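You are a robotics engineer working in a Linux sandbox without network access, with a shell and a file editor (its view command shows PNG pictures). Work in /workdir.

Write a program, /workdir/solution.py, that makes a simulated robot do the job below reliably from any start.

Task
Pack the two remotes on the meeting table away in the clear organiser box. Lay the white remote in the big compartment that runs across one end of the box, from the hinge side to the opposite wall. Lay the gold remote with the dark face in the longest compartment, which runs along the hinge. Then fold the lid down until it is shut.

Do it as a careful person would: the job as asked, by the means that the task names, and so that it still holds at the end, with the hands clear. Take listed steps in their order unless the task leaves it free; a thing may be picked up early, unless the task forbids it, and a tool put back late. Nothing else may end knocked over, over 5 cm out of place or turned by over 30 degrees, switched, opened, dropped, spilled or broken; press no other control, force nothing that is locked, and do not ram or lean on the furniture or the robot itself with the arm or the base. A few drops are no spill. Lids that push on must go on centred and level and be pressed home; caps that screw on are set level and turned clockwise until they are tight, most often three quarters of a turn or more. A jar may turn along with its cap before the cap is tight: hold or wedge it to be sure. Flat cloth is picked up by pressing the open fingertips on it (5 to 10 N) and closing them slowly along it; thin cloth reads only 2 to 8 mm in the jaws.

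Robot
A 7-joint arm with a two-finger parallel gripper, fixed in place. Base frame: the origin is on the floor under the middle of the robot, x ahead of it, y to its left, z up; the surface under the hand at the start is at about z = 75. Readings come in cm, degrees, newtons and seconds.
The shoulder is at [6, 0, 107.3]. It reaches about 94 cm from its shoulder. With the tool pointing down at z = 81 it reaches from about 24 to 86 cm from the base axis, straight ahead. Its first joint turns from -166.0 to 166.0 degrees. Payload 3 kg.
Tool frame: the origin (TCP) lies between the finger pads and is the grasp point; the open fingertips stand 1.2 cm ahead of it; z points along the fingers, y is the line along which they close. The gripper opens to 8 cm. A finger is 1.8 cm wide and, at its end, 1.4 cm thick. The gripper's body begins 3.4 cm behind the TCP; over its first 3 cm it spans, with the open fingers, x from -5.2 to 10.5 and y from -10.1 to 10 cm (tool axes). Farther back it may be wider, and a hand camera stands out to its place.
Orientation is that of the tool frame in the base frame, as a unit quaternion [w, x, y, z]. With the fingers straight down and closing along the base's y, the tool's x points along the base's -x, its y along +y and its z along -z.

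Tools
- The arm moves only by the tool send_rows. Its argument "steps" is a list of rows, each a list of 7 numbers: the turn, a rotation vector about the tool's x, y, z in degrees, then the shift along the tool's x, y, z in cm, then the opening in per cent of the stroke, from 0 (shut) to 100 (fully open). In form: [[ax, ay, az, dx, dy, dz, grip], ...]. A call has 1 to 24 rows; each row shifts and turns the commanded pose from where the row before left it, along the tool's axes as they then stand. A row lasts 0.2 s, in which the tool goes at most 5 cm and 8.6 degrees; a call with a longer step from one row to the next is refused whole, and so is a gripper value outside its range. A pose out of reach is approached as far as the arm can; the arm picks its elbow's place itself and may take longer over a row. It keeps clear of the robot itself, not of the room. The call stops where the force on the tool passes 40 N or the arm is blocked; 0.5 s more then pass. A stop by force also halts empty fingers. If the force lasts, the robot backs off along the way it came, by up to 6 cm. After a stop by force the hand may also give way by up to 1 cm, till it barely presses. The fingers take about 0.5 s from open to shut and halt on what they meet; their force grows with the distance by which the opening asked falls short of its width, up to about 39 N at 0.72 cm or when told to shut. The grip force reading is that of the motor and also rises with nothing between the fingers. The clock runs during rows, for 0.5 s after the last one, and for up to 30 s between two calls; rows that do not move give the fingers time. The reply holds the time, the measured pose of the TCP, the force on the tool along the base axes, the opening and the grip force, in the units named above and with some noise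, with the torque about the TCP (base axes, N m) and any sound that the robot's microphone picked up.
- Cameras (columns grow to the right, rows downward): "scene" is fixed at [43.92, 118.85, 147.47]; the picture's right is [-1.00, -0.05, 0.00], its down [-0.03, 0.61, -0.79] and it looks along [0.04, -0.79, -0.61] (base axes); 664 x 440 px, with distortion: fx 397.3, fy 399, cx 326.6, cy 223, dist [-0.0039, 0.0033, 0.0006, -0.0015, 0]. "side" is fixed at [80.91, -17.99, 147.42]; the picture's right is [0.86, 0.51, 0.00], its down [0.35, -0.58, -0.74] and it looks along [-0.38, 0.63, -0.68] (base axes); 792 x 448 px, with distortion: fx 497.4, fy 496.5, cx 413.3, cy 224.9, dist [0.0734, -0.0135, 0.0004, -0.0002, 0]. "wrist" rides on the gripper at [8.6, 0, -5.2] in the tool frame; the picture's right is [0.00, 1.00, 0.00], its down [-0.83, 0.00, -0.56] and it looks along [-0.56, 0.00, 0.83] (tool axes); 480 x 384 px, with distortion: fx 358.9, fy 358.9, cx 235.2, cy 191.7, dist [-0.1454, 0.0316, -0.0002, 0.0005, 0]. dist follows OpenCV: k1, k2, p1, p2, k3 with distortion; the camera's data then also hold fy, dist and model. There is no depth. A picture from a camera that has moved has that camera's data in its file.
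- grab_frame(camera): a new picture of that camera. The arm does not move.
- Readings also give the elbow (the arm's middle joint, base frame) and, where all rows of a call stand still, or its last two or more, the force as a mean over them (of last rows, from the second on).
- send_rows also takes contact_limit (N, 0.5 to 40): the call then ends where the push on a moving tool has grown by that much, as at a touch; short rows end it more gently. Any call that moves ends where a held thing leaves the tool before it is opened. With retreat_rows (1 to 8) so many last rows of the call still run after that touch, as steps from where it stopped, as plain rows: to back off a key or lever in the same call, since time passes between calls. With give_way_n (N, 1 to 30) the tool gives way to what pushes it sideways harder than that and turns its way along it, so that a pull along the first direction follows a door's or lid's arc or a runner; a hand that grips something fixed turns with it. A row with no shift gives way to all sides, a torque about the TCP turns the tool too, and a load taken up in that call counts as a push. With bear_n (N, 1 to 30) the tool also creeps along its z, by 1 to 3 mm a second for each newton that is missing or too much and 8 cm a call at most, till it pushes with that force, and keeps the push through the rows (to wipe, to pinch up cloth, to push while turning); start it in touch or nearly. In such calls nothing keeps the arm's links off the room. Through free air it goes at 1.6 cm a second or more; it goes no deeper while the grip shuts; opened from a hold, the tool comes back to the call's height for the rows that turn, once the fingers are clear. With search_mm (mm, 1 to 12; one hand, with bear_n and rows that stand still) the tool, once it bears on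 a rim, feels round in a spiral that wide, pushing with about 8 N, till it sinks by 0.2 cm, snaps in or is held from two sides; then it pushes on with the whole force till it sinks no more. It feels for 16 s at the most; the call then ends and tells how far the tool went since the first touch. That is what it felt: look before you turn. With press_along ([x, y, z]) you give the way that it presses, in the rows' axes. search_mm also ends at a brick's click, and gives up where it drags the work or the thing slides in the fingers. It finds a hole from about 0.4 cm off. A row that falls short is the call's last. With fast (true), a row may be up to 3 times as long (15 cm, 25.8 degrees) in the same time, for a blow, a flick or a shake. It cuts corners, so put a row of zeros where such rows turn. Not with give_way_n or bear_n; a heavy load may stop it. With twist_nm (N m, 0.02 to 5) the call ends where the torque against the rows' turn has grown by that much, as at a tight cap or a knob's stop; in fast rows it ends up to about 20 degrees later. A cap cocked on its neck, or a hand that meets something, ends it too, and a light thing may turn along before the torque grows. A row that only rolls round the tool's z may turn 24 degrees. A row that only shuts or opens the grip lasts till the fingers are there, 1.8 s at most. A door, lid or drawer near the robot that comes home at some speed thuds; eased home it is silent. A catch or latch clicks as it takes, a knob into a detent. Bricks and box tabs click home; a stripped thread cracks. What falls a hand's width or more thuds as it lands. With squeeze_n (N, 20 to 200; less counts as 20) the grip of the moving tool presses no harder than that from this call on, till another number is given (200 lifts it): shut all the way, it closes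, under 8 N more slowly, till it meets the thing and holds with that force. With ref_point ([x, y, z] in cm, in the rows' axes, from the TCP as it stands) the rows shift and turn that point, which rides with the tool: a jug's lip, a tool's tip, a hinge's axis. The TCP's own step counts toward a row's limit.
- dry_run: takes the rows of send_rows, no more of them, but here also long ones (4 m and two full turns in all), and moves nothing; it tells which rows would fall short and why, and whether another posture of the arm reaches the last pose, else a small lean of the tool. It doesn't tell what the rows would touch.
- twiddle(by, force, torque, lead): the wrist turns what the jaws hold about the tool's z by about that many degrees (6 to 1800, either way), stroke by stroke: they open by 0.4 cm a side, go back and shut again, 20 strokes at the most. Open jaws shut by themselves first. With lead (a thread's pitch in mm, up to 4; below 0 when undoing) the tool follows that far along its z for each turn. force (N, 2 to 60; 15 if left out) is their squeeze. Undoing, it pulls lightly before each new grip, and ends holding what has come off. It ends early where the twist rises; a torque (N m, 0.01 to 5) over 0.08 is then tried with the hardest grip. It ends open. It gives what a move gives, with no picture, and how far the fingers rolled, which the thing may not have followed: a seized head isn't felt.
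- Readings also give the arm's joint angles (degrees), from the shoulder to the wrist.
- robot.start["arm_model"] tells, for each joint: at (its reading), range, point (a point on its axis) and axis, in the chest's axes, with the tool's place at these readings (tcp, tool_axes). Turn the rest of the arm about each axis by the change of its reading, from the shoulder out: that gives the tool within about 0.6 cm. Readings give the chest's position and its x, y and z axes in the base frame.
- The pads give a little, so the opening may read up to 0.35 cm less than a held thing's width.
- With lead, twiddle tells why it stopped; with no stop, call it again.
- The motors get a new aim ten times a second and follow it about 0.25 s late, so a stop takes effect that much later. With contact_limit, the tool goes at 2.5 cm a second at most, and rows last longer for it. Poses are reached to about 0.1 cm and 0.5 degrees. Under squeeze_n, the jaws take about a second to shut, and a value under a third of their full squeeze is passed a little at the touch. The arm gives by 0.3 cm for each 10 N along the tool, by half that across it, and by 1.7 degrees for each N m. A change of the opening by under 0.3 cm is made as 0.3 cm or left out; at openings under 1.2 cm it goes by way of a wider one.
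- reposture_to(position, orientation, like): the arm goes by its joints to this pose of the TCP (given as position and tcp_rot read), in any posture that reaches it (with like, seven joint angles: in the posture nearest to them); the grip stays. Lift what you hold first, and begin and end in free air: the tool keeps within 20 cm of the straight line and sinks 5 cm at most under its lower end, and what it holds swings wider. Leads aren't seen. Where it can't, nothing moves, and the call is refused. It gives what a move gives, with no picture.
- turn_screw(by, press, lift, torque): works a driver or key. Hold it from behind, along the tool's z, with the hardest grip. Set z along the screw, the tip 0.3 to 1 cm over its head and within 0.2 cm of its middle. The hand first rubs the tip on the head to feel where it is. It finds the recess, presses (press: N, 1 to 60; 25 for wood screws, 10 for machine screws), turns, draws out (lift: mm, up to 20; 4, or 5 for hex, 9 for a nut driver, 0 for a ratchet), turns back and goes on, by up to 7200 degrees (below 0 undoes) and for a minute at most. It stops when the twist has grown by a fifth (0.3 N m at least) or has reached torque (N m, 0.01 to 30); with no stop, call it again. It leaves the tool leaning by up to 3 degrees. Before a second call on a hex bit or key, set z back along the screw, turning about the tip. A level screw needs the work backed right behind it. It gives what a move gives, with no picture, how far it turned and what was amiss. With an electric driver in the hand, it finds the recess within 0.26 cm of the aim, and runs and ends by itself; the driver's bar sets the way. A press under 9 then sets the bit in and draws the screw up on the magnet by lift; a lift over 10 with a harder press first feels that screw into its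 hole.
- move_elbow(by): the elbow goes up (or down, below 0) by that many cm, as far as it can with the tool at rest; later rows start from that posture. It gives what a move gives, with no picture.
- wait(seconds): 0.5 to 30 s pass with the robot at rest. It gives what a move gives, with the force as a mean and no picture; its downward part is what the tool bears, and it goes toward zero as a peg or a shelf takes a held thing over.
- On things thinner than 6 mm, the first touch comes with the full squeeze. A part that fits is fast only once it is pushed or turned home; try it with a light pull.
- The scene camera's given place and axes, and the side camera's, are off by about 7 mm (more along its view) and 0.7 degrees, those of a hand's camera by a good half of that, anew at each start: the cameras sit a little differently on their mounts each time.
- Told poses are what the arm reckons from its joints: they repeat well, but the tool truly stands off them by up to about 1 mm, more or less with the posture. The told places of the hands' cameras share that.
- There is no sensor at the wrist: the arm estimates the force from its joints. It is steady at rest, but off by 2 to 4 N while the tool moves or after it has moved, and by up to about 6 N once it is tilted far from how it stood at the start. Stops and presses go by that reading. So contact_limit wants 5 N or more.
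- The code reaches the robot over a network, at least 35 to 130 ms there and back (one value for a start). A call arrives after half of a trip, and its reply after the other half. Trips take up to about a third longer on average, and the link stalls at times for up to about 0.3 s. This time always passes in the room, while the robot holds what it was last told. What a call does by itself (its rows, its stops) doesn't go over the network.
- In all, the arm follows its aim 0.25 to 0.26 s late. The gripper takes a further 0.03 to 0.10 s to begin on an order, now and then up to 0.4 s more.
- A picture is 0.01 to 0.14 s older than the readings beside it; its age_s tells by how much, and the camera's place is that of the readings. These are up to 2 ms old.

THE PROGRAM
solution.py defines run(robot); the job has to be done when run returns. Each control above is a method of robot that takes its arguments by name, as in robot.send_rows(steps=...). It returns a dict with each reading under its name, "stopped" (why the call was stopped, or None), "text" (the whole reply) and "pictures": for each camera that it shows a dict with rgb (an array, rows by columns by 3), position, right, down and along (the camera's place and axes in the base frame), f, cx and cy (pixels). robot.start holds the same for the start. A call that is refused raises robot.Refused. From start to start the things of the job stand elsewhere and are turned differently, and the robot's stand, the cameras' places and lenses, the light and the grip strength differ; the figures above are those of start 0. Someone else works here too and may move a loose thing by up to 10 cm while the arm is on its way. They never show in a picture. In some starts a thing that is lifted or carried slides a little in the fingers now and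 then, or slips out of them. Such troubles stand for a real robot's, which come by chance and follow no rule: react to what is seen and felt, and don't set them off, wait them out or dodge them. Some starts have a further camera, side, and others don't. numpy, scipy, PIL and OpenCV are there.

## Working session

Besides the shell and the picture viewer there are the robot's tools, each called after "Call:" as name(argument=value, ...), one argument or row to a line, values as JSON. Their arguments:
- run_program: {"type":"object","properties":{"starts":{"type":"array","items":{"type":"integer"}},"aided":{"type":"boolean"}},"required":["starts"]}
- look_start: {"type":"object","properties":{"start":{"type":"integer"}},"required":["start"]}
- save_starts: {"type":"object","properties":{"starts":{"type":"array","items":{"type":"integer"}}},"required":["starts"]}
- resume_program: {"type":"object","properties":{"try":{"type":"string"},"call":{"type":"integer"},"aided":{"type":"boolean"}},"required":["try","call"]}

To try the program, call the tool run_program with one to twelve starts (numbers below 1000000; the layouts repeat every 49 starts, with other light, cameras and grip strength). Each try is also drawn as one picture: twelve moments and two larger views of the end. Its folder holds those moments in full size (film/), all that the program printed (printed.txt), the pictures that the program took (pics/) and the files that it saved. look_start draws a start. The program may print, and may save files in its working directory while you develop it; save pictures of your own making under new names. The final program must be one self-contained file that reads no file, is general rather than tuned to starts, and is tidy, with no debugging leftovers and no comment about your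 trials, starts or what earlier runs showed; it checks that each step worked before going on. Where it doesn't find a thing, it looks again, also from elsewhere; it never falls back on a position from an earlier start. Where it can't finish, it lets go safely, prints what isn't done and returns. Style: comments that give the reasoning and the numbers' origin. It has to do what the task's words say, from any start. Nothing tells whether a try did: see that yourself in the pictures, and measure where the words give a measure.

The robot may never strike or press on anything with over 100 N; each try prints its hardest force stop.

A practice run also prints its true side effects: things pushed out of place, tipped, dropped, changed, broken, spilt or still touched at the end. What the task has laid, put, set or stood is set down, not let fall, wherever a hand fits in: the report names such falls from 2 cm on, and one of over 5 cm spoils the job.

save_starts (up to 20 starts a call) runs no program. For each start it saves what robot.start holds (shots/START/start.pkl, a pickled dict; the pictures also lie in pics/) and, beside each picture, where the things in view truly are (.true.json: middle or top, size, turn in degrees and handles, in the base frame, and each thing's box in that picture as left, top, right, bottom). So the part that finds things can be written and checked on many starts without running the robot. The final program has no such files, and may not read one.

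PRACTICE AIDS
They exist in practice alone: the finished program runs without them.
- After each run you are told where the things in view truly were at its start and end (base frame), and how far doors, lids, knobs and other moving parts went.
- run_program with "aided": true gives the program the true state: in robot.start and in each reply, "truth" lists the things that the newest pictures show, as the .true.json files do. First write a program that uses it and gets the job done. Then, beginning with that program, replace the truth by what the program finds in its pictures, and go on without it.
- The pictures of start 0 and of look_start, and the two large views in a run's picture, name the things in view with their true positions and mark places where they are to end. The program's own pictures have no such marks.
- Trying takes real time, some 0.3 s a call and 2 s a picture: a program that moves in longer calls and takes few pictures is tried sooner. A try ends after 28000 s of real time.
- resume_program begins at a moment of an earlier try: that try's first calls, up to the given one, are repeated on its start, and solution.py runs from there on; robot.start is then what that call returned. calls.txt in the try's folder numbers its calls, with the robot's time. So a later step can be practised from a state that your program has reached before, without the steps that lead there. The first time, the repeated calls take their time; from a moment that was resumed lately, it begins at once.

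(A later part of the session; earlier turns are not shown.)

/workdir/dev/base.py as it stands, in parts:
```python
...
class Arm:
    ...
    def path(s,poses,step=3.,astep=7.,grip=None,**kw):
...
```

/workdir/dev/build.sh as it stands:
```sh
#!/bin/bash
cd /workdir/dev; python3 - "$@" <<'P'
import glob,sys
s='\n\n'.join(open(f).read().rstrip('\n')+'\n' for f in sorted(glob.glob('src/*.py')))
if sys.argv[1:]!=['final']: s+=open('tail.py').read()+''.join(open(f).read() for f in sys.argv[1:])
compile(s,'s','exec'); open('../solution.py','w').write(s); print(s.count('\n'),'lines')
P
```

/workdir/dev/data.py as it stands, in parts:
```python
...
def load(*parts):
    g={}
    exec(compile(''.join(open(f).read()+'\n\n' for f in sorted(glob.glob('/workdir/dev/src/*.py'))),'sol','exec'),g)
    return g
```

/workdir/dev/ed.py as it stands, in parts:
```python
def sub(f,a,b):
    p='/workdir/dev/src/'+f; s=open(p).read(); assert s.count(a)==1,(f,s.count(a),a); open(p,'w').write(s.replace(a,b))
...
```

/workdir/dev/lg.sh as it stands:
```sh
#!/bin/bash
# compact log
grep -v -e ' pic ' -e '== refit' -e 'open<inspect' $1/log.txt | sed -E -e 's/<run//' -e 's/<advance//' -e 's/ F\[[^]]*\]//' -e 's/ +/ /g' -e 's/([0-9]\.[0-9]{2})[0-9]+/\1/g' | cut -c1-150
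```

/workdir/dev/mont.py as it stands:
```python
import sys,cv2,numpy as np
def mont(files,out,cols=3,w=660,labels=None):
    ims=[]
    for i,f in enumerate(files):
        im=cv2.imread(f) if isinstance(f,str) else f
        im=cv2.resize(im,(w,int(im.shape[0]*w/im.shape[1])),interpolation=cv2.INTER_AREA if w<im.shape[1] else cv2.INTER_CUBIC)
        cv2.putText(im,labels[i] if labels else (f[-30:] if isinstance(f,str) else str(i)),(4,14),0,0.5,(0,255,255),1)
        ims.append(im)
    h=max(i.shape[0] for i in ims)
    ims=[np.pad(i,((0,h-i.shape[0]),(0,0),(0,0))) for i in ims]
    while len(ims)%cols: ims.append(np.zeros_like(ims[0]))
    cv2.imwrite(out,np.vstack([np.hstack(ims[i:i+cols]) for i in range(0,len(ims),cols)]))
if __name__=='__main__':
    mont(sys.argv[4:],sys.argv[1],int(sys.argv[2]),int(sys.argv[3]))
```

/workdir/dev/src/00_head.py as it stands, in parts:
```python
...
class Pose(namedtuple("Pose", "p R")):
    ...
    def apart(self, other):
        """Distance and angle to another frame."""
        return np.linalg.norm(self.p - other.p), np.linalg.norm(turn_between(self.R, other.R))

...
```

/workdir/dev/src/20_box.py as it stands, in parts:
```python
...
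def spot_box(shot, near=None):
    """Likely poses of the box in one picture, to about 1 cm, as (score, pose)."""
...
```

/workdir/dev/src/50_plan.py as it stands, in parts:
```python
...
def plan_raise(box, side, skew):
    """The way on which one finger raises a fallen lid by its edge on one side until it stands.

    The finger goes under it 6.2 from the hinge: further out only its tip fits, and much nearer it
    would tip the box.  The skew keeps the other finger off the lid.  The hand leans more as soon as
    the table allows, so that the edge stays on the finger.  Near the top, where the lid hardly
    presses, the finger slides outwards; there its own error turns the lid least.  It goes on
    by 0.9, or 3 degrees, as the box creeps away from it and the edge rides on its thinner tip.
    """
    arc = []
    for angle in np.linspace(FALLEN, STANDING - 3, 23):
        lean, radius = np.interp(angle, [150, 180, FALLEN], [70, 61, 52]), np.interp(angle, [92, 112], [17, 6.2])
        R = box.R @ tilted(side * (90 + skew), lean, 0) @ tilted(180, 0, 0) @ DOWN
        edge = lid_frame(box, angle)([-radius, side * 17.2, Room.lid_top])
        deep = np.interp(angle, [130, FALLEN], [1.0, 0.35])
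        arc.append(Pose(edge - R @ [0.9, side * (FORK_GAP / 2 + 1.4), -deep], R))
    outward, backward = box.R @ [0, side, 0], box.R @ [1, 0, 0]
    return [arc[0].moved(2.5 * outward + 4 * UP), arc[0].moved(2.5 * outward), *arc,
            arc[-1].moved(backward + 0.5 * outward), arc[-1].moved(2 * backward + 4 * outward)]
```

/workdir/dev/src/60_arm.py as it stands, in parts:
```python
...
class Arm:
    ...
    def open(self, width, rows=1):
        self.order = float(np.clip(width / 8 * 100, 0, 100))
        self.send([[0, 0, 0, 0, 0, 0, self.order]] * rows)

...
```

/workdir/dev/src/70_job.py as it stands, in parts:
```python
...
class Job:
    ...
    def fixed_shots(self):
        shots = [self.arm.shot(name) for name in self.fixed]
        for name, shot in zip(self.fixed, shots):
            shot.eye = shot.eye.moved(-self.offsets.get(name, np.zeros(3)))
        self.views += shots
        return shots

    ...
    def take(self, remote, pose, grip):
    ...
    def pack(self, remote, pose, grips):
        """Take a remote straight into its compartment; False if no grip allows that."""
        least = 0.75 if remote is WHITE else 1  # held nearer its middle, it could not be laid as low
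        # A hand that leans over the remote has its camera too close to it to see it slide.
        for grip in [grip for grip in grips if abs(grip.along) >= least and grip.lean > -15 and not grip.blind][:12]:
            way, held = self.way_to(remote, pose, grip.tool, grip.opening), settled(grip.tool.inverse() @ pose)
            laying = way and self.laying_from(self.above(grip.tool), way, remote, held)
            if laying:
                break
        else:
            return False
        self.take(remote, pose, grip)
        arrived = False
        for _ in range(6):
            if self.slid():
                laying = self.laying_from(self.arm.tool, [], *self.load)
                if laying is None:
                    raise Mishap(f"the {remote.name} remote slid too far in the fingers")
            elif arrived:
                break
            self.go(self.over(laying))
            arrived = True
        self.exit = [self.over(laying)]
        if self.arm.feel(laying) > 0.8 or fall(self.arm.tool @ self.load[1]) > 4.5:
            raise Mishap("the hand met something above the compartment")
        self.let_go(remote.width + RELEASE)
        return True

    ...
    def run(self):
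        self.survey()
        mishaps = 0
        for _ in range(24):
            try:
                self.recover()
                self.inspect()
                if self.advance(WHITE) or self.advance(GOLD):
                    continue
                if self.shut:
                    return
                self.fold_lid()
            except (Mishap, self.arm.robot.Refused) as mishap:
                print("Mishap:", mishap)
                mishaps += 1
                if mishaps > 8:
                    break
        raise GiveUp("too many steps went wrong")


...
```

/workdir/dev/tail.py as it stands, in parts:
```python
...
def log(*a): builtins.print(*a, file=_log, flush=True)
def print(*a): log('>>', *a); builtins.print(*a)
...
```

```bash
cd /workdir/dev; export OMP_NUM_THREADS=1 OPENBLAS_NUM_THREADS=1
cat > t43.py <<'E'
import glob,pickle,sys,os,numpy as np,re
np.set_printoptions(precision=1,suppress=True,linewidth=200)
runs=sorted(d for d in glob.glob('/workdir/runs/*_start*') if len(sys.argv)<2 or os.path.basename(d)[:3] in sys.argv[1:])
n=0
for d in runs:
    last={}; out=[]; fs=sorted(glob.glob(d+'/p*.pkl'),key=lambda f:int(re.search(r'p(\d+)_',f).group(1)))
    ok=False
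    for f in fs:
        try: P=pickle.load(open(f,'rb'))
        except Exception: continue
        T=P.get('truth') or {}
        if not T: continue
        ok=True
        k=int(re.search(r'/p(\d+)_',f).group(1))
        for name,t in T.items():
            c=t.get('centre') or t.get('top')
            if c is None: continue
            c=np.array(c,float)
            if name in last and np.linalg.norm((c-last[name][1])[:2])>1.5 and 'compartment' not in name:
                who=P.get('who','')
                if abs(c[2]-last[name][1][2])<0.15 and 'lid' not in name: out.append(f"{name}: #{last[name][0]}->{k} {last[name][1]}->{c} {who}")
            last[name]=(k,c)
    n+=ok
    if out: print(os.path.basename(d)); [print('   ',o) for o in out]
print(n,'runs with truth')
E
timeout 560 python3 t43.py | tail -120
```

```text
    light key: #67->73 [23.8 71.9 76.9]->[29.1 67.7 76.9] look<approach<take<pack<advance
    power key: #79->86 [26.1 64.7 76.9]->[40.7 54.4 76.9] look<inspect
    minus key: #79->86 [26.8 63.3 76.9]->[41.6 53.2 76.9] look<inspect
    plus key: #88->91 [25.4 66.  76.9]->[39.8 55.6 76.9] look<looks_at<examine<find<advance
    minus key: #98->102 [41.6 53.2 76.9]->[54.3 16.8 76.9] look<take<pack<advance
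    quiet key: #114->117 [44.  56.8 76.9]->[54.5 14.6 76.9] look<looks_at<examine<find<advance
    timer key: #114->117 [45.6 56.4 76.9]->[55.1 16.  76.9] look<looks_at<examine<find<advance
    light key: #114->117 [43.2 57.9 76.9]->[53.5 14.  76.9] look<looks_at<examine<find<advance
    clean key: #114->117 [44.9 57.5 76.9]->[54.1 15.4 76.9] look<looks_at<examine<find<advance
    lock key: #114->117 [44.1 58.5 76.9]->[53.1 14.9 76.9] look<looks_at<examine<find<advance
042_start45
    lock key: #5->7 [41.9 16.7 76.9]->[58.9 61.1 76.9] look<survey
    light key: #5->7 [41.  16.4 76.9]->[59.8 60.6 76.9] look<survey
    clean key: #5->7 [42.2 15.6 76.9]->[59.5 62.2 76.9] look<survey
    minus key: #5->7 [43.5 14.9 76.9]->[64.7 61.1 76.9] look<survey
    turbo key: #5->7 [40.1 16.2 76.9]->[60.8 60.  76.9] look<survey
    quiet key: #5->7 [41.3 15.3 76.9]->[60.4 61.7 76.9] look<survey
    sleep key: #5->7 [40.3 15.1 76.9]->[61.4 61.2 76.9] look<survey
    plus key: #7->10 [63.3 58.4 76.9]->[43.  16.7 76.9] look<survey
    lock key: #7->10 [58.9 61.1 76.9]->[41.9 16.7 76.9] look<survey
    light key: #7->10 [59.8 60.6 76.9]->[41.  16.4 76.9] look<survey
    clean key: #7->10 [59.5 62.2 76.9]->[42.2 15.6 76.9] look<survey
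    minus key: #7->10 [64.7 61.1 76.9]->[43.5 14.9 76.9] look<survey
    turbo key: #7->10 [60.8 60.  76.9]->[40.1 16.2 76.9] look<survey
    quiet key: #7->10 [60.4 61.7 76.9]->[41.3 15.3 76.9] look<survey
    plus key: #10->14 [43.  16.7 76.9]->[63.3 58.4 76.9] look<inspect
    lock key: #16->19 [41.9 16.7 76.9]->[58.9 61.1 76.9] look<looks_at<examine<find<advance
    light key: #16->19 [41.  16.4 76.9]->[59.8 60.6 76.9] look<looks_at<examine<find<advance
    clean key: #16->19 [42.2 15.6 76.9]->[59.5 62.2 76.9] look<looks_at<examine<find<advance
    minus key: #16->19 [43.5 14.9 76.9]->[64.7 61.1 76.9] look<looks_at<examine<find<advance
    turbo key: #16->19 [40.1 16.2 76.9]->[60.8 60.  76.9] look<looks_at<examine<find<advance
    quiet key: #16->19 [41.3 15.3 76.9]->[60.4 61.7 76.9] look<looks_at<examine<find<advance
    timer key: #19->25 [42.5 14.4 76.9]->[60.1 63.3 76.9] look<approach<take<pack<advance
    pen cap: #45->48 [61.1 11.5 75.8]->[63.1 13.8 75.8] look<looks_at<examine<find<advance
    power key: #45->48 [64.  59.8 76.9]->[38.9 15.9 76.9] look<looks_at<examine<find<advance
    minus key: #48->54 [64.7 61.1 76.9]->[43.5 14.9 76.9] look<approach<take<pack<advance
    timer key: #71->87 [63.8 34.6 77.1]->[54.3 48.8 77.1] look<inspect
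    eco key: #71->87 [63.7 33.6 77.1]->[55.4 48.8 77.1] look<inspect
042_start46
    power key: #7->10 [74.6 40.4 76.9]->[36.2 14.4 76.9] look<survey
    fan key: #7->10 [74.  42.1 76.9]->[35.2 13.7 76.9] look<survey
    plus key: #7->10 [73.1 40.6 76.9]->[38.4 10.9 76.9] look<survey
    lock key: #7->10 [74.3 45.7 76.9]->[37.9 11.9 76.9] look<survey
    clean key: #7->10 [75.6 45.4 76.9]->[37.  11.3 76.9] look<survey
    turbo key: #7->10 [73.9 43.5 76.9]->[36.8 13.5 76.9] look<survey
    light key: #7->10 [74.1 44.6 76.9]->[37.4 12.7 76.9] look<survey
    sleep key: #7->10 [75.2 43.3 76.9]->[35.9 12.8 76.9] look<survey
    power key: #10->14 [36.2 14.4 76.9]->[74.6 40.4 76.9] look<inspect
    fan key: #10->14 [35.2 13.7 76.9]->[74.  42.1 76.9] look<inspect
    plus key: #10->14 [38.4 10.9 76.9]->[73.1 40.6 76.9] look<inspect
    pen cap: #16->19 [61.1  6.5 75.8]->[63.1  8.7 75.8] look<looks_at<examine<find<advance
    lock key: #16->19 [37.9 11.9 76.9]->[74.3 45.7 76.9] look<looks_at<examine<find<advance
    clean key: #16->19 [37.  11.3 76.9]->[75.6 45.4 76.9] look<looks_at<examine<find<advance
    turbo key: #16->19 [36.8 13.5 76.9]->[73.9 43.5 76.9] look<looks_at<examine<find<advance
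    sleep key: #16->19 [35.9 12.8 76.9]->[75.2 43.3 76.9] look<looks_at<examine<find<advance
    pen cap: #19->23 [63.1  8.7 75.8]->[61.1  6.5 75.8] look<inspect<advance
    pen cap: #41->44 [61.1  6.5 75.8]->[63.1  8.7 75.8] look<looks_at<examine<find<advance
    light key: #41->44 [37.4 12.7 76.9]->[74.1 44.6 76.9] look<looks_at<examine<find<advance
    white office remote: #51->62 [74.8 41.5 75.9]->[81.  19.8 75.9] look<inspect
    power key: #51->62 [74.6 40.4 76.9]->[80.8 18.7 76.9] look<inspect
    fan key: #51->62 [74.  42.1 76.9]->[80.2 20.5 76.9] look<inspect
    plus key: #51->62 [73.1 40.6 76.9]->[79.3 19.  76.9] look<inspect
    minus key: #51->62 [76.1 40.1 76.9]->[82.3 18.4 76.9] look<inspect
    pen cap: #51->62 [63.1  8.7 75.8]->[61.1  6.5 75.8] look<inspect
    mode key: #51->62 [75.8 41.8 76.9]->[82.  20.1 76.9] look<inspect
    lock key: #51->62 [74.3 45.7 76.9]->[80.5 24.  76.9] look<inspect
    turbo key: #51->62 [73.9 43.5 76.9]->[80.1 21.9 76.9] look<inspect
    light key: #51->62 [74.1 44.6 76.9]->[80.3 22.9 76.9] look<inspect
    sleep key: #51->62 [75.2 43.3 76.9]->[81.4 21.6 76.9] look<inspect
    quiet key: #51->62 [75.4 44.4 76.9]->[81.6 22.7 76.9] look<inspect
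    swing key: #51->62 [76.4 43.1 76.9]->[82.6 21.4 76.9] look<inspect
    eco key: #51->62 [76.6 44.1 76.9]->[82.8 22.4 76.9] look<inspect
    pen barrel: #64->67 [58.8  2.1 75.6]->[56.2  5.9 75.6] look<looks_at<examine<find<advance
    clean key: #73->77 [75.6 45.4 76.9]->[81.6 23.8 76.9] look<take<stage<advance
    white office remote: #77->87 [80.9 19.9 75.9]->[55.1 57.9 75.9] look<inspect
    power key: #77->87 [80.8 18.7 76.9]->[54.1 57.3 76.9] look<inspect
    fan key: #77->87 [80.1 20.5 76.9]->[55.  58.9 76.9] look<inspect
    minus key: #77->87 [82.3 18.4 76.9]->[54.8 56.  76.9] look<inspect
    pen barrel: #77->87 [56.2  5.9 75.6]->[58.8  2.1 75.6] look<inspect
    mode key: #77->87 [81.8 20.2 76.9]->[55.9 57.4 76.9] look<inspect
    lock key: #77->87 [80.3 24.  76.9]->[57.9 61.  76.9] look<inspect
    clean key: #77->87 [81.6 23.8 76.9]->[58.5 59.9 76.9] look<inspect
    turbo key: #77->87 [79.9 21.9 76.9]->[56.  59.9 76.9] look<inspect
    light key: #77->87 [80.1 23.  76.9]->[56.9 60.5 76.9] look<inspect
    sleep key: #77->87 [81.2 21.7 76.9]->[56.6 58.8 76.9] look<inspect
    quiet key: #77->87 [81.4 22.7 76.9]->[57.6 59.4 76.9] look<inspect
    swing key: #77->87 [82.5 21.4 76.9]->[57.3 57.7 76.9] look<inspect
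    eco key: #77->87 [82.7 22.5 76.9]->[58.2 58.2 76.9] look<inspect
    timer key: #77->87 [82.9 23.5 76.9]->[59.2 58.8 76.9] look<inspect
    plus key: #89->92 [79.3 19.  76.9]->[53.3 58.6 76.9] look<looks_at<examine<find<advance
    power key: #163->179 [64.  27.2 77.1]->[58.2 42.5 77.1] look<inspect
042_start47
    pen barrel: #10->14 [82.4  7.7 75.6]->[77.9  8.6 75.6] look<inspect
    power key: #16->19 [58.4  3.4 76.9]->[32.7 60.6 76.9] look<looks_at<examine<find<advance
    turbo key: #16->19 [59.5  3.5 76.9]->[29.5 60.8 76.9] look<looks_at<examine<find<advance
    fan key: #16->19 [58.5  2.2 76.9]->[30.8 60.5 76.9] look<looks_at<examine<find<advance
    sleep key: #16->19 [59.7  2.4 76.9]->[30.  61.9 76.9] look<looks_at<examine<find<advance
    plus key: #16->19 [62.6  3.6 76.9]->[32.  59.2 76.9] look<looks_at<examine<find<advance
    mode key: #16->19 [58.7  1.1 76.9]->[31.6 62.1 76.9] look<looks_at<examine<find<advance
    minus key: #16->19 [62.8  1.8 76.9]->[33.4 61.9 76.9] look<looks_at<examine<find<advance
    light key: #16->19 [60.5  3.6 76.9]->[28.5 61.2 76.9] look<looks_at<examine<find<advance
    lock key: #16->19 [61.4  3.7 76.9]->[27.5 61.7 76.9] look<looks_at<examine<find<advance
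    quiet key: #16->19 [60.6  2.5 76.9]->[29.1 62.4 76.9] look<looks_at<examine<find<advance
    clean key: #16->19 [61.6  2.6 76.9]->[28.1 62.9 76.9] look<looks_at<examine<find<advance
    swing key: #19->25 [59.8  1.2 76.9]->[30.6 63.1 76.9] look<approach<take<pack<advance
    eco key: #19->25 [60.7  1.3 76.9]->[29.6 63.5 76.9] look<approach<take<pack<advance
    power key: #31->40 [32.7 60.6 76.9]->[58.4  3.4 76.9] look<inspect
    plus key: #31->40 [32.  59.2 76.9]->[62.6  3.6 76.9] look<inspect
    minus key: #31->40 [33.4 61.9 76.9]->[62.8  1.8 76.9] look<inspect
    power key: #42->45 [58.4  3.4 76.9]->[38.1 54.5 76.9] look<looks_at<examine<find<advance
    turbo key: #42->45 [59.5  3.5 76.9]->[35.  53.6 76.9] look<looks_at<examine<find<advance
    fan key: #42->45 [58.5  2.2 76.9]->[36.4 53.8 76.9] look<looks_at<examine<find<advance
    sleep key: #42->45 [59.7  2.4 76.9]->[35.1 54.9 76.9] look<looks_at<examine<find<advance
    plus key: #42->45 [62.6  3.6 76.9]->[37.9 53.  76.9] look<looks_at<examine<find<advance
    light key: #42->45 [60.5  3.6 76.9]->[33.9 53.7 76.9] look<looks_at<examine<find<advance
    lock key: #42->45 [61.4  3.7 76.9]->[32.8 53.9 76.9] look<looks_at<examine<find<advance
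    quiet key: #42->45 [60.6  2.5 76.9]->[34.1 55.  76.9] look<looks_at<examine<find<advance
    clean key: #42->45 [61.6  2.6 76.9]->[33.  55.1 76.9] look<looks_at<examine<find<advance
    power key: #70->73 [38.1 54.5 76.9]->[58.4  3.4 76.9] look<looks_at<examine<find<advance
81 runs with truth
```

```bash
cd /workdir/dev; export OMP_NUM_THREADS=1 OPENBLAS_NUM_THREADS=1
sed -i "s/and 'compartment' not in name:/and ('remote' in name or 'left compartment' in name) and 'key' not in name:/" t43.py; timeout 560 python3 t43.py | cut -c1-150 | tail -90
```

```text
    organiser's left compartment: #232->240 [71.7 38.8 75.2]->[73.7 37.7 75.2] look<swing_lid<advance
    organiser's left compartment: #255->263 [73.7 37.7 75.2]->[75.3 36.8 75.2] look<swing_lid<advance
    organiser's left compartment: #276->283 [75.3 36.8 75.2]->[77.  35.7 75.2] look<swing_lid<advance
019_start20
    white office remote: #47->58 [70.9 60.6 75.9]->[57.3 58.6 75.9] look<inspect
    white office remote: #187->201 [58.6 42.4 76.1]->[63.7 42.8 76.1] look<inspect
    organiser's left compartment: #187->201 [58.7 42.7 75.2]->[62.1 42.8 75.2] look<inspect
    gold remote: #187->201 [62.4 28.7 76.1]->[68.5 28.6 76.1] look<inspect
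019_start35
    white office remote: #73->87 [58.3 47.6 76.1]->[62.5 47.7 76.1] look<inspect
    organiser's left compartment: #73->87 [58.7 47.7 75.2]->[61.1 47.7 75.2] look<inspect
    gold remote: #73->87 [62.5 34.6 76.1]->[67.9 34.6 76.1] look<inspect
019_start46
    organiser's left compartment: #23->37 [58.7 42.7 75.2]->[63.1 42.9 75.2] look<inspect
    white office remote: #49->60 [75.2 41.5 75.9]->[83.3 25.8 75.9] look<inspect
    white office remote: #76->89 [83.4 25.8 75.9]->[58.1 55.8 75.9] look<inspect
    organiser's left compartment: #98->105 [63.1 42.9 75.2]->[65.9 42.8 75.2] look<swing_lid<advance
    organiser's left compartment: #120->128 [66.1 42.9 75.2]->[68.7 42.4 75.2] look<swing_lid<advance
    organiser's left compartment: #143->151 [69.  42.5 75.2]->[71.1 42.2 75.2] look<swing_lid<advance
021_start46
    organiser's left compartment: #1->13 [63.1 42.9 75.2]->[66.  42.5 75.2] look
    organiser's left compartment: #13->18 [66.  42.5 75.2]->[70.8 42.2 75.2] look
026_start0
    white office remote: #26->36 [49.8 73.1 75.9]->[47.7 65.2 75.9] look<inspect
026_start16
    gold remote: #26->40 [41.  40.2 75.9]->[38.8 40.2 75.9] look<inspect
    white office remote: #52->63 [77.8 48.  75.9]->[77.9 28.3 75.9] look<inspect
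    white office remote: #78->88 [77.9 28.2 75.9]->[46.4 59.7 75.9] look<inspect
    gold remote: #97->110 [38.8 40.2 75.9]->[41.1 40.1 75.9] look<inspect
026_start24
    white office remote: #52->63 [76.2 46.8 75.9]->[80.6 22.7 75.9] look<inspect
    white office remote: #78->88 [80.5 22.7 75.9]->[55.6 57.8 75.9] look<inspect
    white office remote: #145->154 [56.5 54.1 75.9]->[56.6 56.1 75.9] look<inspect
026_start3
    white office remote: #25->34 [62.6 61.6 75.9]->[60.8 65.7 75.9] look<inspect
026_start36
    white office remote: #72->83 [81.8 36.7 75.9]->[81.8 16.7 75.9] look<inspect
026_start46
    white office remote: #49->60 [74.8 41.5 75.9]->[80.9 19.8 75.9] look<inspect
    white office remote: #75->88 [80.8 19.8 75.9]->[50.  55.1 75.9] look<inspect
027_start36
    white office remote: #52->63 [81.8 36.7 75.9]->[81.9 17.1 75.9] look<inspect
    white office remote: #78->89 [81.9 17.1 75.9]->[60.1 52.8 75.9] look<inspect
027_start66
    white office remote: #25->34 [69.3 58.8 75.9]->[59.5 62.9 75.9] look<inspect
027_start68
    gold remote: #58->68 [44.4 28.7 75.9]->[36.6 28.7 75.9] look<inspect
027_start70
    white office remote: #56->64 [51.7 65.4 76. ]->[51.7 63.7 75.9] look<inspect
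    gold remote: #105->114 [37.9 27.8 75.9]->[34.  27.8 75.9] look<inspect
027_start94
    white office remote: #25->34 [63.  60.3 75.9]->[57.3 60.4 75.9] look<inspect
034_start11
    white office remote: #30->43 [55.8 61.2 75.9]->[55.6 48.9 76. ] look<inspect
034_start13
    gold remote: #109->122 [37.6 20.8 76.1]->[43.9 11.5 76.1] look<inspect
035_start33
    gold remote: #139->144 [56.8 56.5 86.4]->[62.2 56.3 86.5] look<slid<pack<advance
035_start37
    organiser's left compartment: #31->38 [58.7 37.7 75.2]->[61.1 37.6 75.2] look<inspect
    gold remote: #168->172 [63.1 18.3 86.1]->[63.2 22.8 86.2] look<slid<pack<advance
036_start37
    white office remote: #14->31 [60.8 37.3 76.1]->[63.5 30.7 76.2] look<inspect
039_start37
    white office remote: #31->48 [60.2 38.3 76.1]->[32.8 37.9 76.1] look<inspect
    organiser's left compartment: #31->48 [60.5 38.5 75.2]->[34.  39.5 75.2] look<inspect
    gold remote: #31->48 [63.6 24.1 76.1]->[39.6 26.6 76.1] look<inspect
042_start16
    white office remote: #54->66 [77.8 48.  75.9]->[77.9 28.2 75.9] look<inspect
    white office remote: #81->91 [77.8 28.2 75.9]->[46.7 59.9 75.9] look<inspect
042_start17
    white office remote: #25->34 [69.2 58.8 75.9]->[59.5 62.8 75.9] look<inspect
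042_start19
    gold remote: #54->64 [44.4 28.6 75.9]->[36.5 28.8 75.9] look<inspect
042_start21
    gold remote: #63->69 [37.9 27.7 75.9]->[38.4 29.7 75.9] look<inspect
042_start24
    white office remote: #54->66 [76.2 46.8 75.9]->[80.5 23.1 75.9] look<inspect
    white office remote: #123->133 [80.6 24.6 75.9]->[55.6 57.8 75.9] look<inspect
    gold remote: #243->254 [45.7 34.4 75.9]->[37.8 34.4 75.9] look<inspect
    gold remote: #319->328 [45.1 33.4 75.9]->[37.3 33.3 75.9] look<inspect
042_start36
    white office remote: #54->65 [81.8 36.7 75.9]->[82.2 17.1 75.9] look<inspect
    white office remote: #80->91 [82.2 17.1 75.9]->[60.3 52.9 75.9] look<inspect
042_start39
    white office remote: #25->34 [40.4 73.3 75.9]->[40.5 69.6 75.9] look<inspect
042_start46
    white office remote: #51->62 [74.8 41.5 75.9]->[81.  19.8 75.9] look<inspect
    white office remote: #77->87 [80.9 19.9 75.9]->[55.1 57.9 75.9] look<inspect
81 runs with truth
```

```bash
cd /workdir/dev; export OMP_NUM_THREADS=1 OPENBLAS_NUM_THREADS=1; cat pk.py; grep -n "pic wrist look<slid" ../runs/042_start{16,17,19,34}/log.txt; ./lg.sh ../runs/042_start34 | cut -c1-170 | head -90
```

```text
import sys,pickle,cv2
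from mont import mont
run=sys.argv[1]; names=sys.argv[4:]
mont([pickle.load(open(f'{run}/{n}.pkl','rb'))['rgb'][:,:,::-1].copy() for n in names],'/workdir/dev/m1.png',int(sys.argv[2]),int(sys.argv[3]),names)
../runs/042_start16/log.txt:168:#128 pic wrist look<slid<pack<advance
../runs/042_start16/log.txt:172:#131 pic wrist look<slid<pack<advance
../runs/042_start16/log.txt:208:#158 pic wrist look<slid<pack<advance
../runs/042_start16/log.txt:212:#161 pic wrist look<slid<pack<advance
../runs/042_start17/log.txt:67:#51 pic wrist look<slid<pack<advance
../runs/042_start17/log.txt:71:#54 pic wrist look<slid<pack<advance
../runs/042_start17/log.txt:107:#80 pic wrist look<slid<pack<advance
../runs/042_start17/log.txt:111:#83 pic wrist look<slid<pack<advance
../runs/042_start19/log.txt:40:#32 pic wrist look<slid<pack<advance
../runs/042_start19/log.txt:44:#35 pic wrist look<slid<pack<advance
../runs/042_start19/log.txt:107:#81 pic wrist look<slid<pack<advance
../runs/042_start19/log.txt:111:#84 pic wrist look<slid<pack<advance
../runs/042_start34/log.txt:39:#31 pic wrist look<slid<pack<advance
../runs/042_start34/log.txt:43:#34 pic wrist look<slid<pack<advance
../runs/042_start34/log.txt:79:#60 pic wrist look<slid<pack<advance
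../runs/042_start34/log.txt:83:#63 pic wrist look<slid<pack<advance
#1 t0.8 open<survey n1 p[41.83, 24.58, 124.19] w8.01 q[29, -22, 4, 117, 2, 86, 33] []
 lid 86.0 box [54.8 27.9] 45 | [11. 44.7 75.9] -80 0 | [-14.6 -21.5 75.9] 86 0
#4 t7.9 overhead<survey n7 p[42.88, 21.53, 107.04] w8.01 q[32, -21, -2, 141, -1, 60, 0] []
#6 t12.3 overhead<survey n16 p[45.52, 35.24, 107.05] w8.01 q[29, -3, 13, 122, 1, 61, 85] 
#8 t17.4 overhead<survey n22 p[54.26, 21.51, 106.99] w8.01 q[23, -3, 1, 122, 1, 61, -40] 
#9 t19.7 overhead<survey n9 p[58.17, 15.66, 107.03] w8.01 q[20, 0, -3, 119, 0, 62, -93] 
== survey box [54.79 27.88] 44.78 fix [0.16 0.03 0.08 0.02 0.24 0.04] 37.3s 
#12 t23.8 go<inspect n16 p[43.54, 21.29, 106.96] w8.01 q[22, -20, 7, 140, 3, 60, -2] 
 met 0.94 [54.81 27.87 0. ] 44.78
 label 0.08 [ 0.08 -0. 2.29]
 lid seen 86.0
 in place white 0.42 [-6.01 10.85 77. ]
 in place gold 0.41 [ -0.19 -12.4 77. ]
#18 t43.2 looks_at<examine<find n11 p[28.71, 59.63, 106.91] w8.01 q[44, 18, 28, 98, -9, 67, 6] 
 examine white 0.93 [10.9 44.87 76.8 ]
 laying height 1.56
#22 t48.4 open<approach<take<pack n1 p[28.69, 59.56, 106.95] w6.89 q[44, 17, 28, 98, -9, 66, 6] 
#24 t51.7 go<approach<take<pack n13 p[28.77, 68.88, 85.7] w6.89 q[48, 51, 32, 81, -30, 57, -58] 
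 close look 0.89 0.09 0.02
#26 t53.2 take<pack n4 p[25.88, 70.96, 79.34] w6.89 q[53, 59, 29, 75, -32, 53, -55] 
#27 t55.0 feel<take<pack n6 p[25.72, 71.06, 76.39] w6.89 q[54, 62, 28, 74, -32, 52, -55] 
#28 t56.0 open<take<pack n1 p[25.71, 71.05, 76.42] w4.9 q[54, 62, 28, 74, -32, 52, -55] 
 grip -1.0 1.6 6.9 [ 6.28 0. -0.4 ] 
#30 t57.6 back_off<take<pack n5 p[25.82, 70.98, 82.97] w4.9 q[53, 56, 30, 76, -30, 56, -55] 
 lid 86.0 box [54.8 27.9] 45 | [11. 44.6 82.5] -81 0 | [-14.6 -21.5 75.9] 86 0
 in hand 0.99 [-0. -0. -0.] [-0. -0. 0.]
#33 t62.7 go<pack n20 p[42.09, 31.52, 85.7] w4.9 q[-15, 26, 55, 132, -30, 49, -162] 
 lid 86.0 box [54.8 27.9] 45 | [-0.3 11.4 83.9] 0 12 | [-14.6 -21.5 75.9] 86 0
 in hand 0.95 [0.01 0. 0.01] [-0. 0.01 0. ]
#35 t66.0 feel<pack n13 p[42.47, 31.87, 79.3] w4.9 q[-7, 35, 46, 129, -39, 44, -156] 
 lid 86.0 box [54.8 27.9] 45 | [ 0.3 11.4 77.6] 0 11 | [-14.6 -21.5 75.9] 86 0
#36 t67.4 open<let_go<pack n3 p[42.47, 31.88, 79.31] w5.39 q[-7, 35, 46, 129, -39, 44, -156] 
 lid 86.1 box [54.8 27.9] 45 | [ 0.1 11.4 76.1] -1 0 | [-14.6 -21.5 75.9] 86 0
#37 t69.0 back_off<let_go<pack n5 p[42.01, 31.5, 85.84] w5.39 q[-15, 26, 56, 132, -30, 48, -162] 
#38 t71.2 reposture<untwist<inspect n8 p[42.11, 31.53, 115.07] w5.39 q[-29, -18, 63, 113, 13, 87, -196] 
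#39 t75.5 reposture_to reposture<reposture<untwist<inspect n0 p[39.87, 29.65, 114.99] w5.39 q[40, -20, 1, 128, 0, 72, -45] 
#41 t77.7 go<inspect n8 p[43.56, 21.25, 106.98] w5.39 q[28, -20, 2, 140, 1, 60, -1] 
 met 0.80 [54.85 27.82 0. ] 44.79
 label 0.07 [0.1 0. 2.11]
 lid seen 86.0
 in place white 0.92 [ 0.27 11.45 77. ]
 in place gold 0.49 [ 1.75 15.82 77. ]
#47 t90.2 looks_at<examine<find n6 p[51.51, 1.87, 106.98] w8.01 q[13, -16, -10, 136, -3, 60, 2] 
 examine gold 0.93 [-14.46 -21.46 76.8 ]
 laying height 3.98
#51 t96.0 open<approach<take<pack n1 p[51.51, 1.91, 106.98] w6.68 q[13, -16, -10, 136, -3, 60, 2] 
#53 t98.5 go<approach<take<pack n9 p[61.32, 0.7, 85.66] w6.68 q[14, 21, -12, 126, 8, 33, 44] 
 close look 0.78 0.09 0.45
#55 t100.0 take<pack n4 p[63.27, -1.94, 79.45] w6.68 q[10, 31, -11, 121, 12, 28, 40] 
#56 t102.0 feel<take<pack n7 p[63.29, -1.97, 76.32] w6.68 q[9, 36, -10, 120, 12, 26, 39] 
#57 t103.4 open<take<pack n1 p[63.32, -1.97, 76.34] w4.65 q[9, 36, -10, 120, 13, 26, 39] 
 lid 86.1 box [54.8 27.9] 45 | [ 0.1 11.4 76.1] -1 0 | [-14.7 -21.4 75.9] 86 0
 grip -1.0 1.6 6.7 [ 5.6 -0. -0.48] 
#59 t105.1 back_off<take<pack n5 p[63.3, -1.98, 82.86] w4.65 q[10, 27, -12, 122, 10, 32, 40] 
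 lid 86.1 box [54.8 27.9] 45 | [ 0.1 11.4 76.1] -1 0 | [-14.8 -21.5 82.5] 86 0
 in hand 0.99 [-0. -0. -0.] [-0. 0. 0.]
#62 t108.2 go<pack n10 p[65.05, 21.88, 89.52] w4.65 q[39, 26, -14, 131, 20, -15, 42] 
 lid 86.1 box [54.8 27.9] 45 | [ 0.1 11.4 76.1] -1 0 | [ 2.8 -6.5 86.6] 109 39
 in hand 0.95 [0.03 0. 0.05] [ 0. -0.1 0. ]
#64 t111.7 feel<pack n14 p[65.29, 22.3, 82.99] w4.65 q[33, 36, -8, 128, 17, -21, 44] 
 lid 86.1 box [54.8 27.9] 45 | [ 0.1 11.4 76.1] -1 0 | [ 3.3 -6.4 80.1] 109 39
#65 t113.0 open<let_go<pack n3 p[65.29, 22.3, 83.0] w5.25 q[33, 36, -8, 128, 17, -22, 44] 
 lid 86.1 box [54.8 27.9] 45 | [ 0.1 11.4 76.1] -1 0 | [ 4.2 -6.8 76.1] 99 0
#66 t114.6 back_off<let_go<pack n5 p[64.98, 21.94, 89.43] w5.25 q[38, 26, -13, 131, 20, -15, 41] 
#68 t118.5 go<inspect n14 p[43.72, 21.2, 107.03] w5.25 q[92, -37, -56, 138, -32, 68, 26] 
 met 0.71 [54.83 27.84 0. ] 44.85
 label 0.10 [ 0.09 -0. 2.26]
 lid seen 86.0
 in place white 0.90 [ 0.28 11.47 77. ]
 in place gold 0.82 [ 4.4 -6.79 77. ]
 hold 54 17.45 [ 61.74 14.34 -38.05 94.12 13.34 65.5 65.84] [ 0. 0.17 -0.98]
#71 t124.9 reposture<begin_swing<swing_lid<fold_lid n2 p[43.73, 21.26, 114.98] w8.01 q[92, -39, -50, 129, -29, 80, 25] 
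#72 t127.3 reposture_to reposture<reposture<begin_swing<swing_lid<fold_lid n0 p[63.69, 31.6, 114.95] w8.01 q[62, 14, -38, 94, 14, 65, 66] 
#74 t128.3 open<begin_swing<swing_lid<fold_lid n1 p[63.68, 31.61, 114.95] w5.21 q[62, 14, -38, 94, 14, 65, 66] 
#75 t129.5 begin_swing<swing_lid<fold_lid n3 p[63.65, 31.45, 106.44] w5.21 q[60, 17, -36, 103, 16, 54, 64] 
#76 t131.3 swing_lid<fold_lid n6 p[65.41, 33.23, 100.06] w5.21 q[57, 25, -32, 102, 22, 47, 60] 
#77 t136.2 swing_lid<fold_lid n22 p[55.01, 23.09, 96.04] w5.21 q[45, 3, -18, 138, 129, 20, -51] 
 lid 42.8 box [54.8 27.9] 45 | [ 0.2 11.5 76.1] -1 0 | [ 4.3 -6.8 76.1] 99 0
#78 t140.6 swing_lid<fold_lid n19 p[51.16, 19.15, 84.44] w5.21 q[41, 14, -21, 146, 143, 38, -69] 
 lid 4.7 box [54.8 27.9] 45 | [ 0.2 11.5 76.1] 0 0 | [ 4.3 -6.9 76.1] 99 0
#79 t145.6 swing_lid<fold_lid n22 p[49.07, 16.98, 83.12] w5.21 q[42, 14, -24, 150, 143, 42, -72] thud 
 lid -0.0 box [54.8 27.9] 45 | [ 0.1 11.5 76.1] 0 0 | [ 4.3 -6.8 76.1] 99 0
#80 t146.3 swing_lid<fold_lid n1 p[48.87, 16.88, 83.36] w5.21 q[42, 13, -24, 150, 142, 42, -71] 
#81 t148.7 reposture<untwist<inspect n8 p[48.81, 16.9, 115.05] w5.21 q[32, -35, -8, 156, 59, 15, 17] 
#82 t150.8 reposture_to reposture<reposture<untwist<inspect n0 p[47.91, 16.47, 114.99] w5.21 q[22, -20, -1, 128, 0, 72, -45] 
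#84 t153.1 go<inspect n8 p[43.6, 21.21, 106.94] w5.21 q[20, -20, 9, 140, 3, 60, -2] 
 met 0.59 [54.9 27.85 0. ] 44.89
 label 0.91 [0.03 0. 0.14]
 lid seen 0.0
```

```bash
cd /workdir/dev; python3 pk.py ../runs 4 360 042_start16/p131_wrist 042_start16/p161_wrist 042_start17/p054_wrist 042_start17/p083_wrist 042_start19/p035_wrist 042_start19/p084_wrist 042_start34/p034_wrist 042_start34/p063_wrist
```

```text
(no output)
```

View /workdir/dev/m1.png

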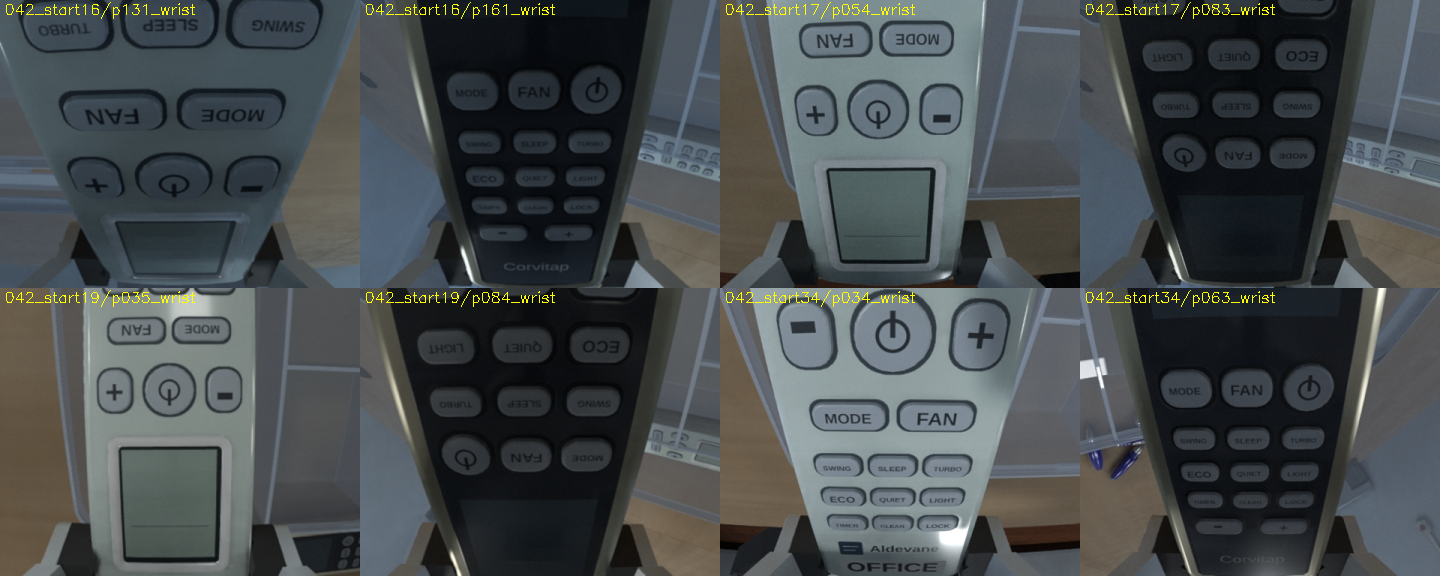

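```bash
cd /workdir/dev; export OMP_NUM_THREADS=1 OPENBLAS_NUM_THREADS=1
timeout 560 python3 t43.py | awk '/^[0-9]/{r=$0;next} {print r, $0}' | grep -v "look<inspect" | cut -c1-170 | head -40; cat sm.py; ls ../runs | wc -l
```

```text
014_start35     gold remote: #68->73 [37.3 23.5 75.9]->[42.5 27.  75.9] shot<fixed_shots<sightings<find<pack
017_start20     gold remote: #81->84 [62.  29.  86.3]->[61.7 27.4 86.3] look<slid<pack<advance
017_start46     organiser's left compartment: #82->90 [58.3 42.8 75.2]->[60.2 42.5 75.2] look<swing_lid<advance
017_start46     organiser's left compartment: #105->113 [60.2 42.5 75.2]->[62.2 42.1 75.2] look<swing_lid<advance
017_start46     organiser's left compartment: #126->134 [62.2 42.1 75.2]->[64.2 41.6 75.2] look<swing_lid<advance
017_start46     organiser's left compartment: #147->155 [64.2 41.6 75.2]->[66.1 41.  75.2] look<swing_lid<advance
017_start46     organiser's left compartment: #170->178 [66.1 41.  75.2]->[68.  40.4 75.2] look<swing_lid<advance
017_start46     organiser's left compartment: #191->198 [68.  40.4 75.2]->[69.9 39.6 75.2] look<swing_lid<advance
017_start46     organiser's left compartment: #211->219 [69.9 39.6 75.2]->[71.7 38.8 75.2] look<swing_lid<advance
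017_start46     organiser's left compartment: #232->240 [71.7 38.8 75.2]->[73.7 37.7 75.2] look<swing_lid<advance
017_start46     organiser's left compartment: #255->263 [73.7 37.7 75.2]->[75.3 36.8 75.2] look<swing_lid<advance
017_start46     organiser's left compartment: #276->283 [75.3 36.8 75.2]->[77.  35.7 75.2] look<swing_lid<advance
019_start46     organiser's left compartment: #98->105 [63.1 42.9 75.2]->[65.9 42.8 75.2] look<swing_lid<advance
019_start46     organiser's left compartment: #120->128 [66.1 42.9 75.2]->[68.7 42.4 75.2] look<swing_lid<advance
019_start46     organiser's left compartment: #143->151 [69.  42.5 75.2]->[71.1 42.2 75.2] look<swing_lid<advance
021_start46     organiser's left compartment: #1->13 [63.1 42.9 75.2]->[66.  42.5 75.2] look
021_start46     organiser's left compartment: #13->18 [66.  42.5 75.2]->[70.8 42.2 75.2] look
035_start33     gold remote: #139->144 [56.8 56.5 86.4]->[62.2 56.3 86.5] look<slid<pack<advance
035_start37     gold remote: #168->172 [63.1 18.3 86.1]->[63.2 22.8 86.2] look<slid<pack<advance
import sys,re,glob
for d in sorted(glob.glob('/workdir/runs/'+sys.argv[1]+'_start*')):
    L=open(d+'/log.txt').read().split('\n'); T=[l for l in L if l.startswith('     lid')]
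    ev=[]; last=''
    for l in L:
        m=re.match(r'#(\d+) t([\d.]+) (.*)',l)
        if m:
            last=m.group(1)
            if 'thud' in l: ev.append(f'thud@{last}:'+m.group(3).split()[0][:14])
            if 'as much as' in l: ev.append(f'touch@{last}:'+m.group(3).split()[0][5:14])
            if ' reposture_to' in l and 'untwist' in l: ev.append('untw')
        elif l.startswith('>>'): ev.append(f'[{last}:{l[3:75]}]')
        elif l.startswith('REFUSED'): ev.append(l[:90])
        elif l.startswith('   grip'): ev.append('grip')
        elif l.startswith('   slide'): ev.append('slide')
        elif l.startswith('   stage'): ev.append('flip' if 'True' in l else 'stage')
        elif l.startswith('   hold'): ev.append('hold'+l.split()[1]+' m%.0f'%float(l.split()[2]))
        elif l.startswith('   laying'): ev.append('h%.1f'%float(l.split()[-1]))
        elif l.startswith('   examine free'): ev.append('free')
    sq=lambda s:re.sub(' +',' ',s)
    print(d.split('/')[-1], ' '.join(ev))
    if T: print('   ', sq(T[0].split('|')[0]), '->', sq(T[-1]))
101
```

```bash
cd /workdir/dev; export OMP_NUM_THREADS=1 OPENBLAS_NUM_THREADS=1
python3 - <<'E'
from ed import *
sub('70_job.py','for _ in range(24):\n            try:','for _ in range(45):\n            try:')
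sub('70_job.py','if mishaps > 8:','if mishaps > 20:')
sub('70_job.py','''        self.take(remote, pose, grip)
        arrived = False
''','''        self.take(remote, pose, grip)
        for shot in self.fixed_shots():
            log('   boxcheck', [(round(s, 3), np.round(p.apart(self.room.box), 1).tolist()) for s, p in spot_box(shot, self.room.box)])
        arrived = False
''')
sub('50_plan.py','STANDING - 3, 23','STANDING - 3.5, 23')
sub('50_plan.py','by 0.9, or 3 degrees,','by 1, or 3.5 degrees,')
E
cat ed.py; ./build.sh
```

```text
def sub(f,a,b):
    p='/workdir/dev/src/'+f; s=open(p).read(); assert s.count(a)==1,(f,s.count(a),a); open(p,'w').write(s.replace(a,b))
def between(f,a,b,new):
    p='/workdir/dev/src/'+f; s=open(p).read(); i=s.index(a); j=s.index(b,i) if b else len(s); open(p,'w').write(s[:i]+new+s[j:])
1664 lines
```

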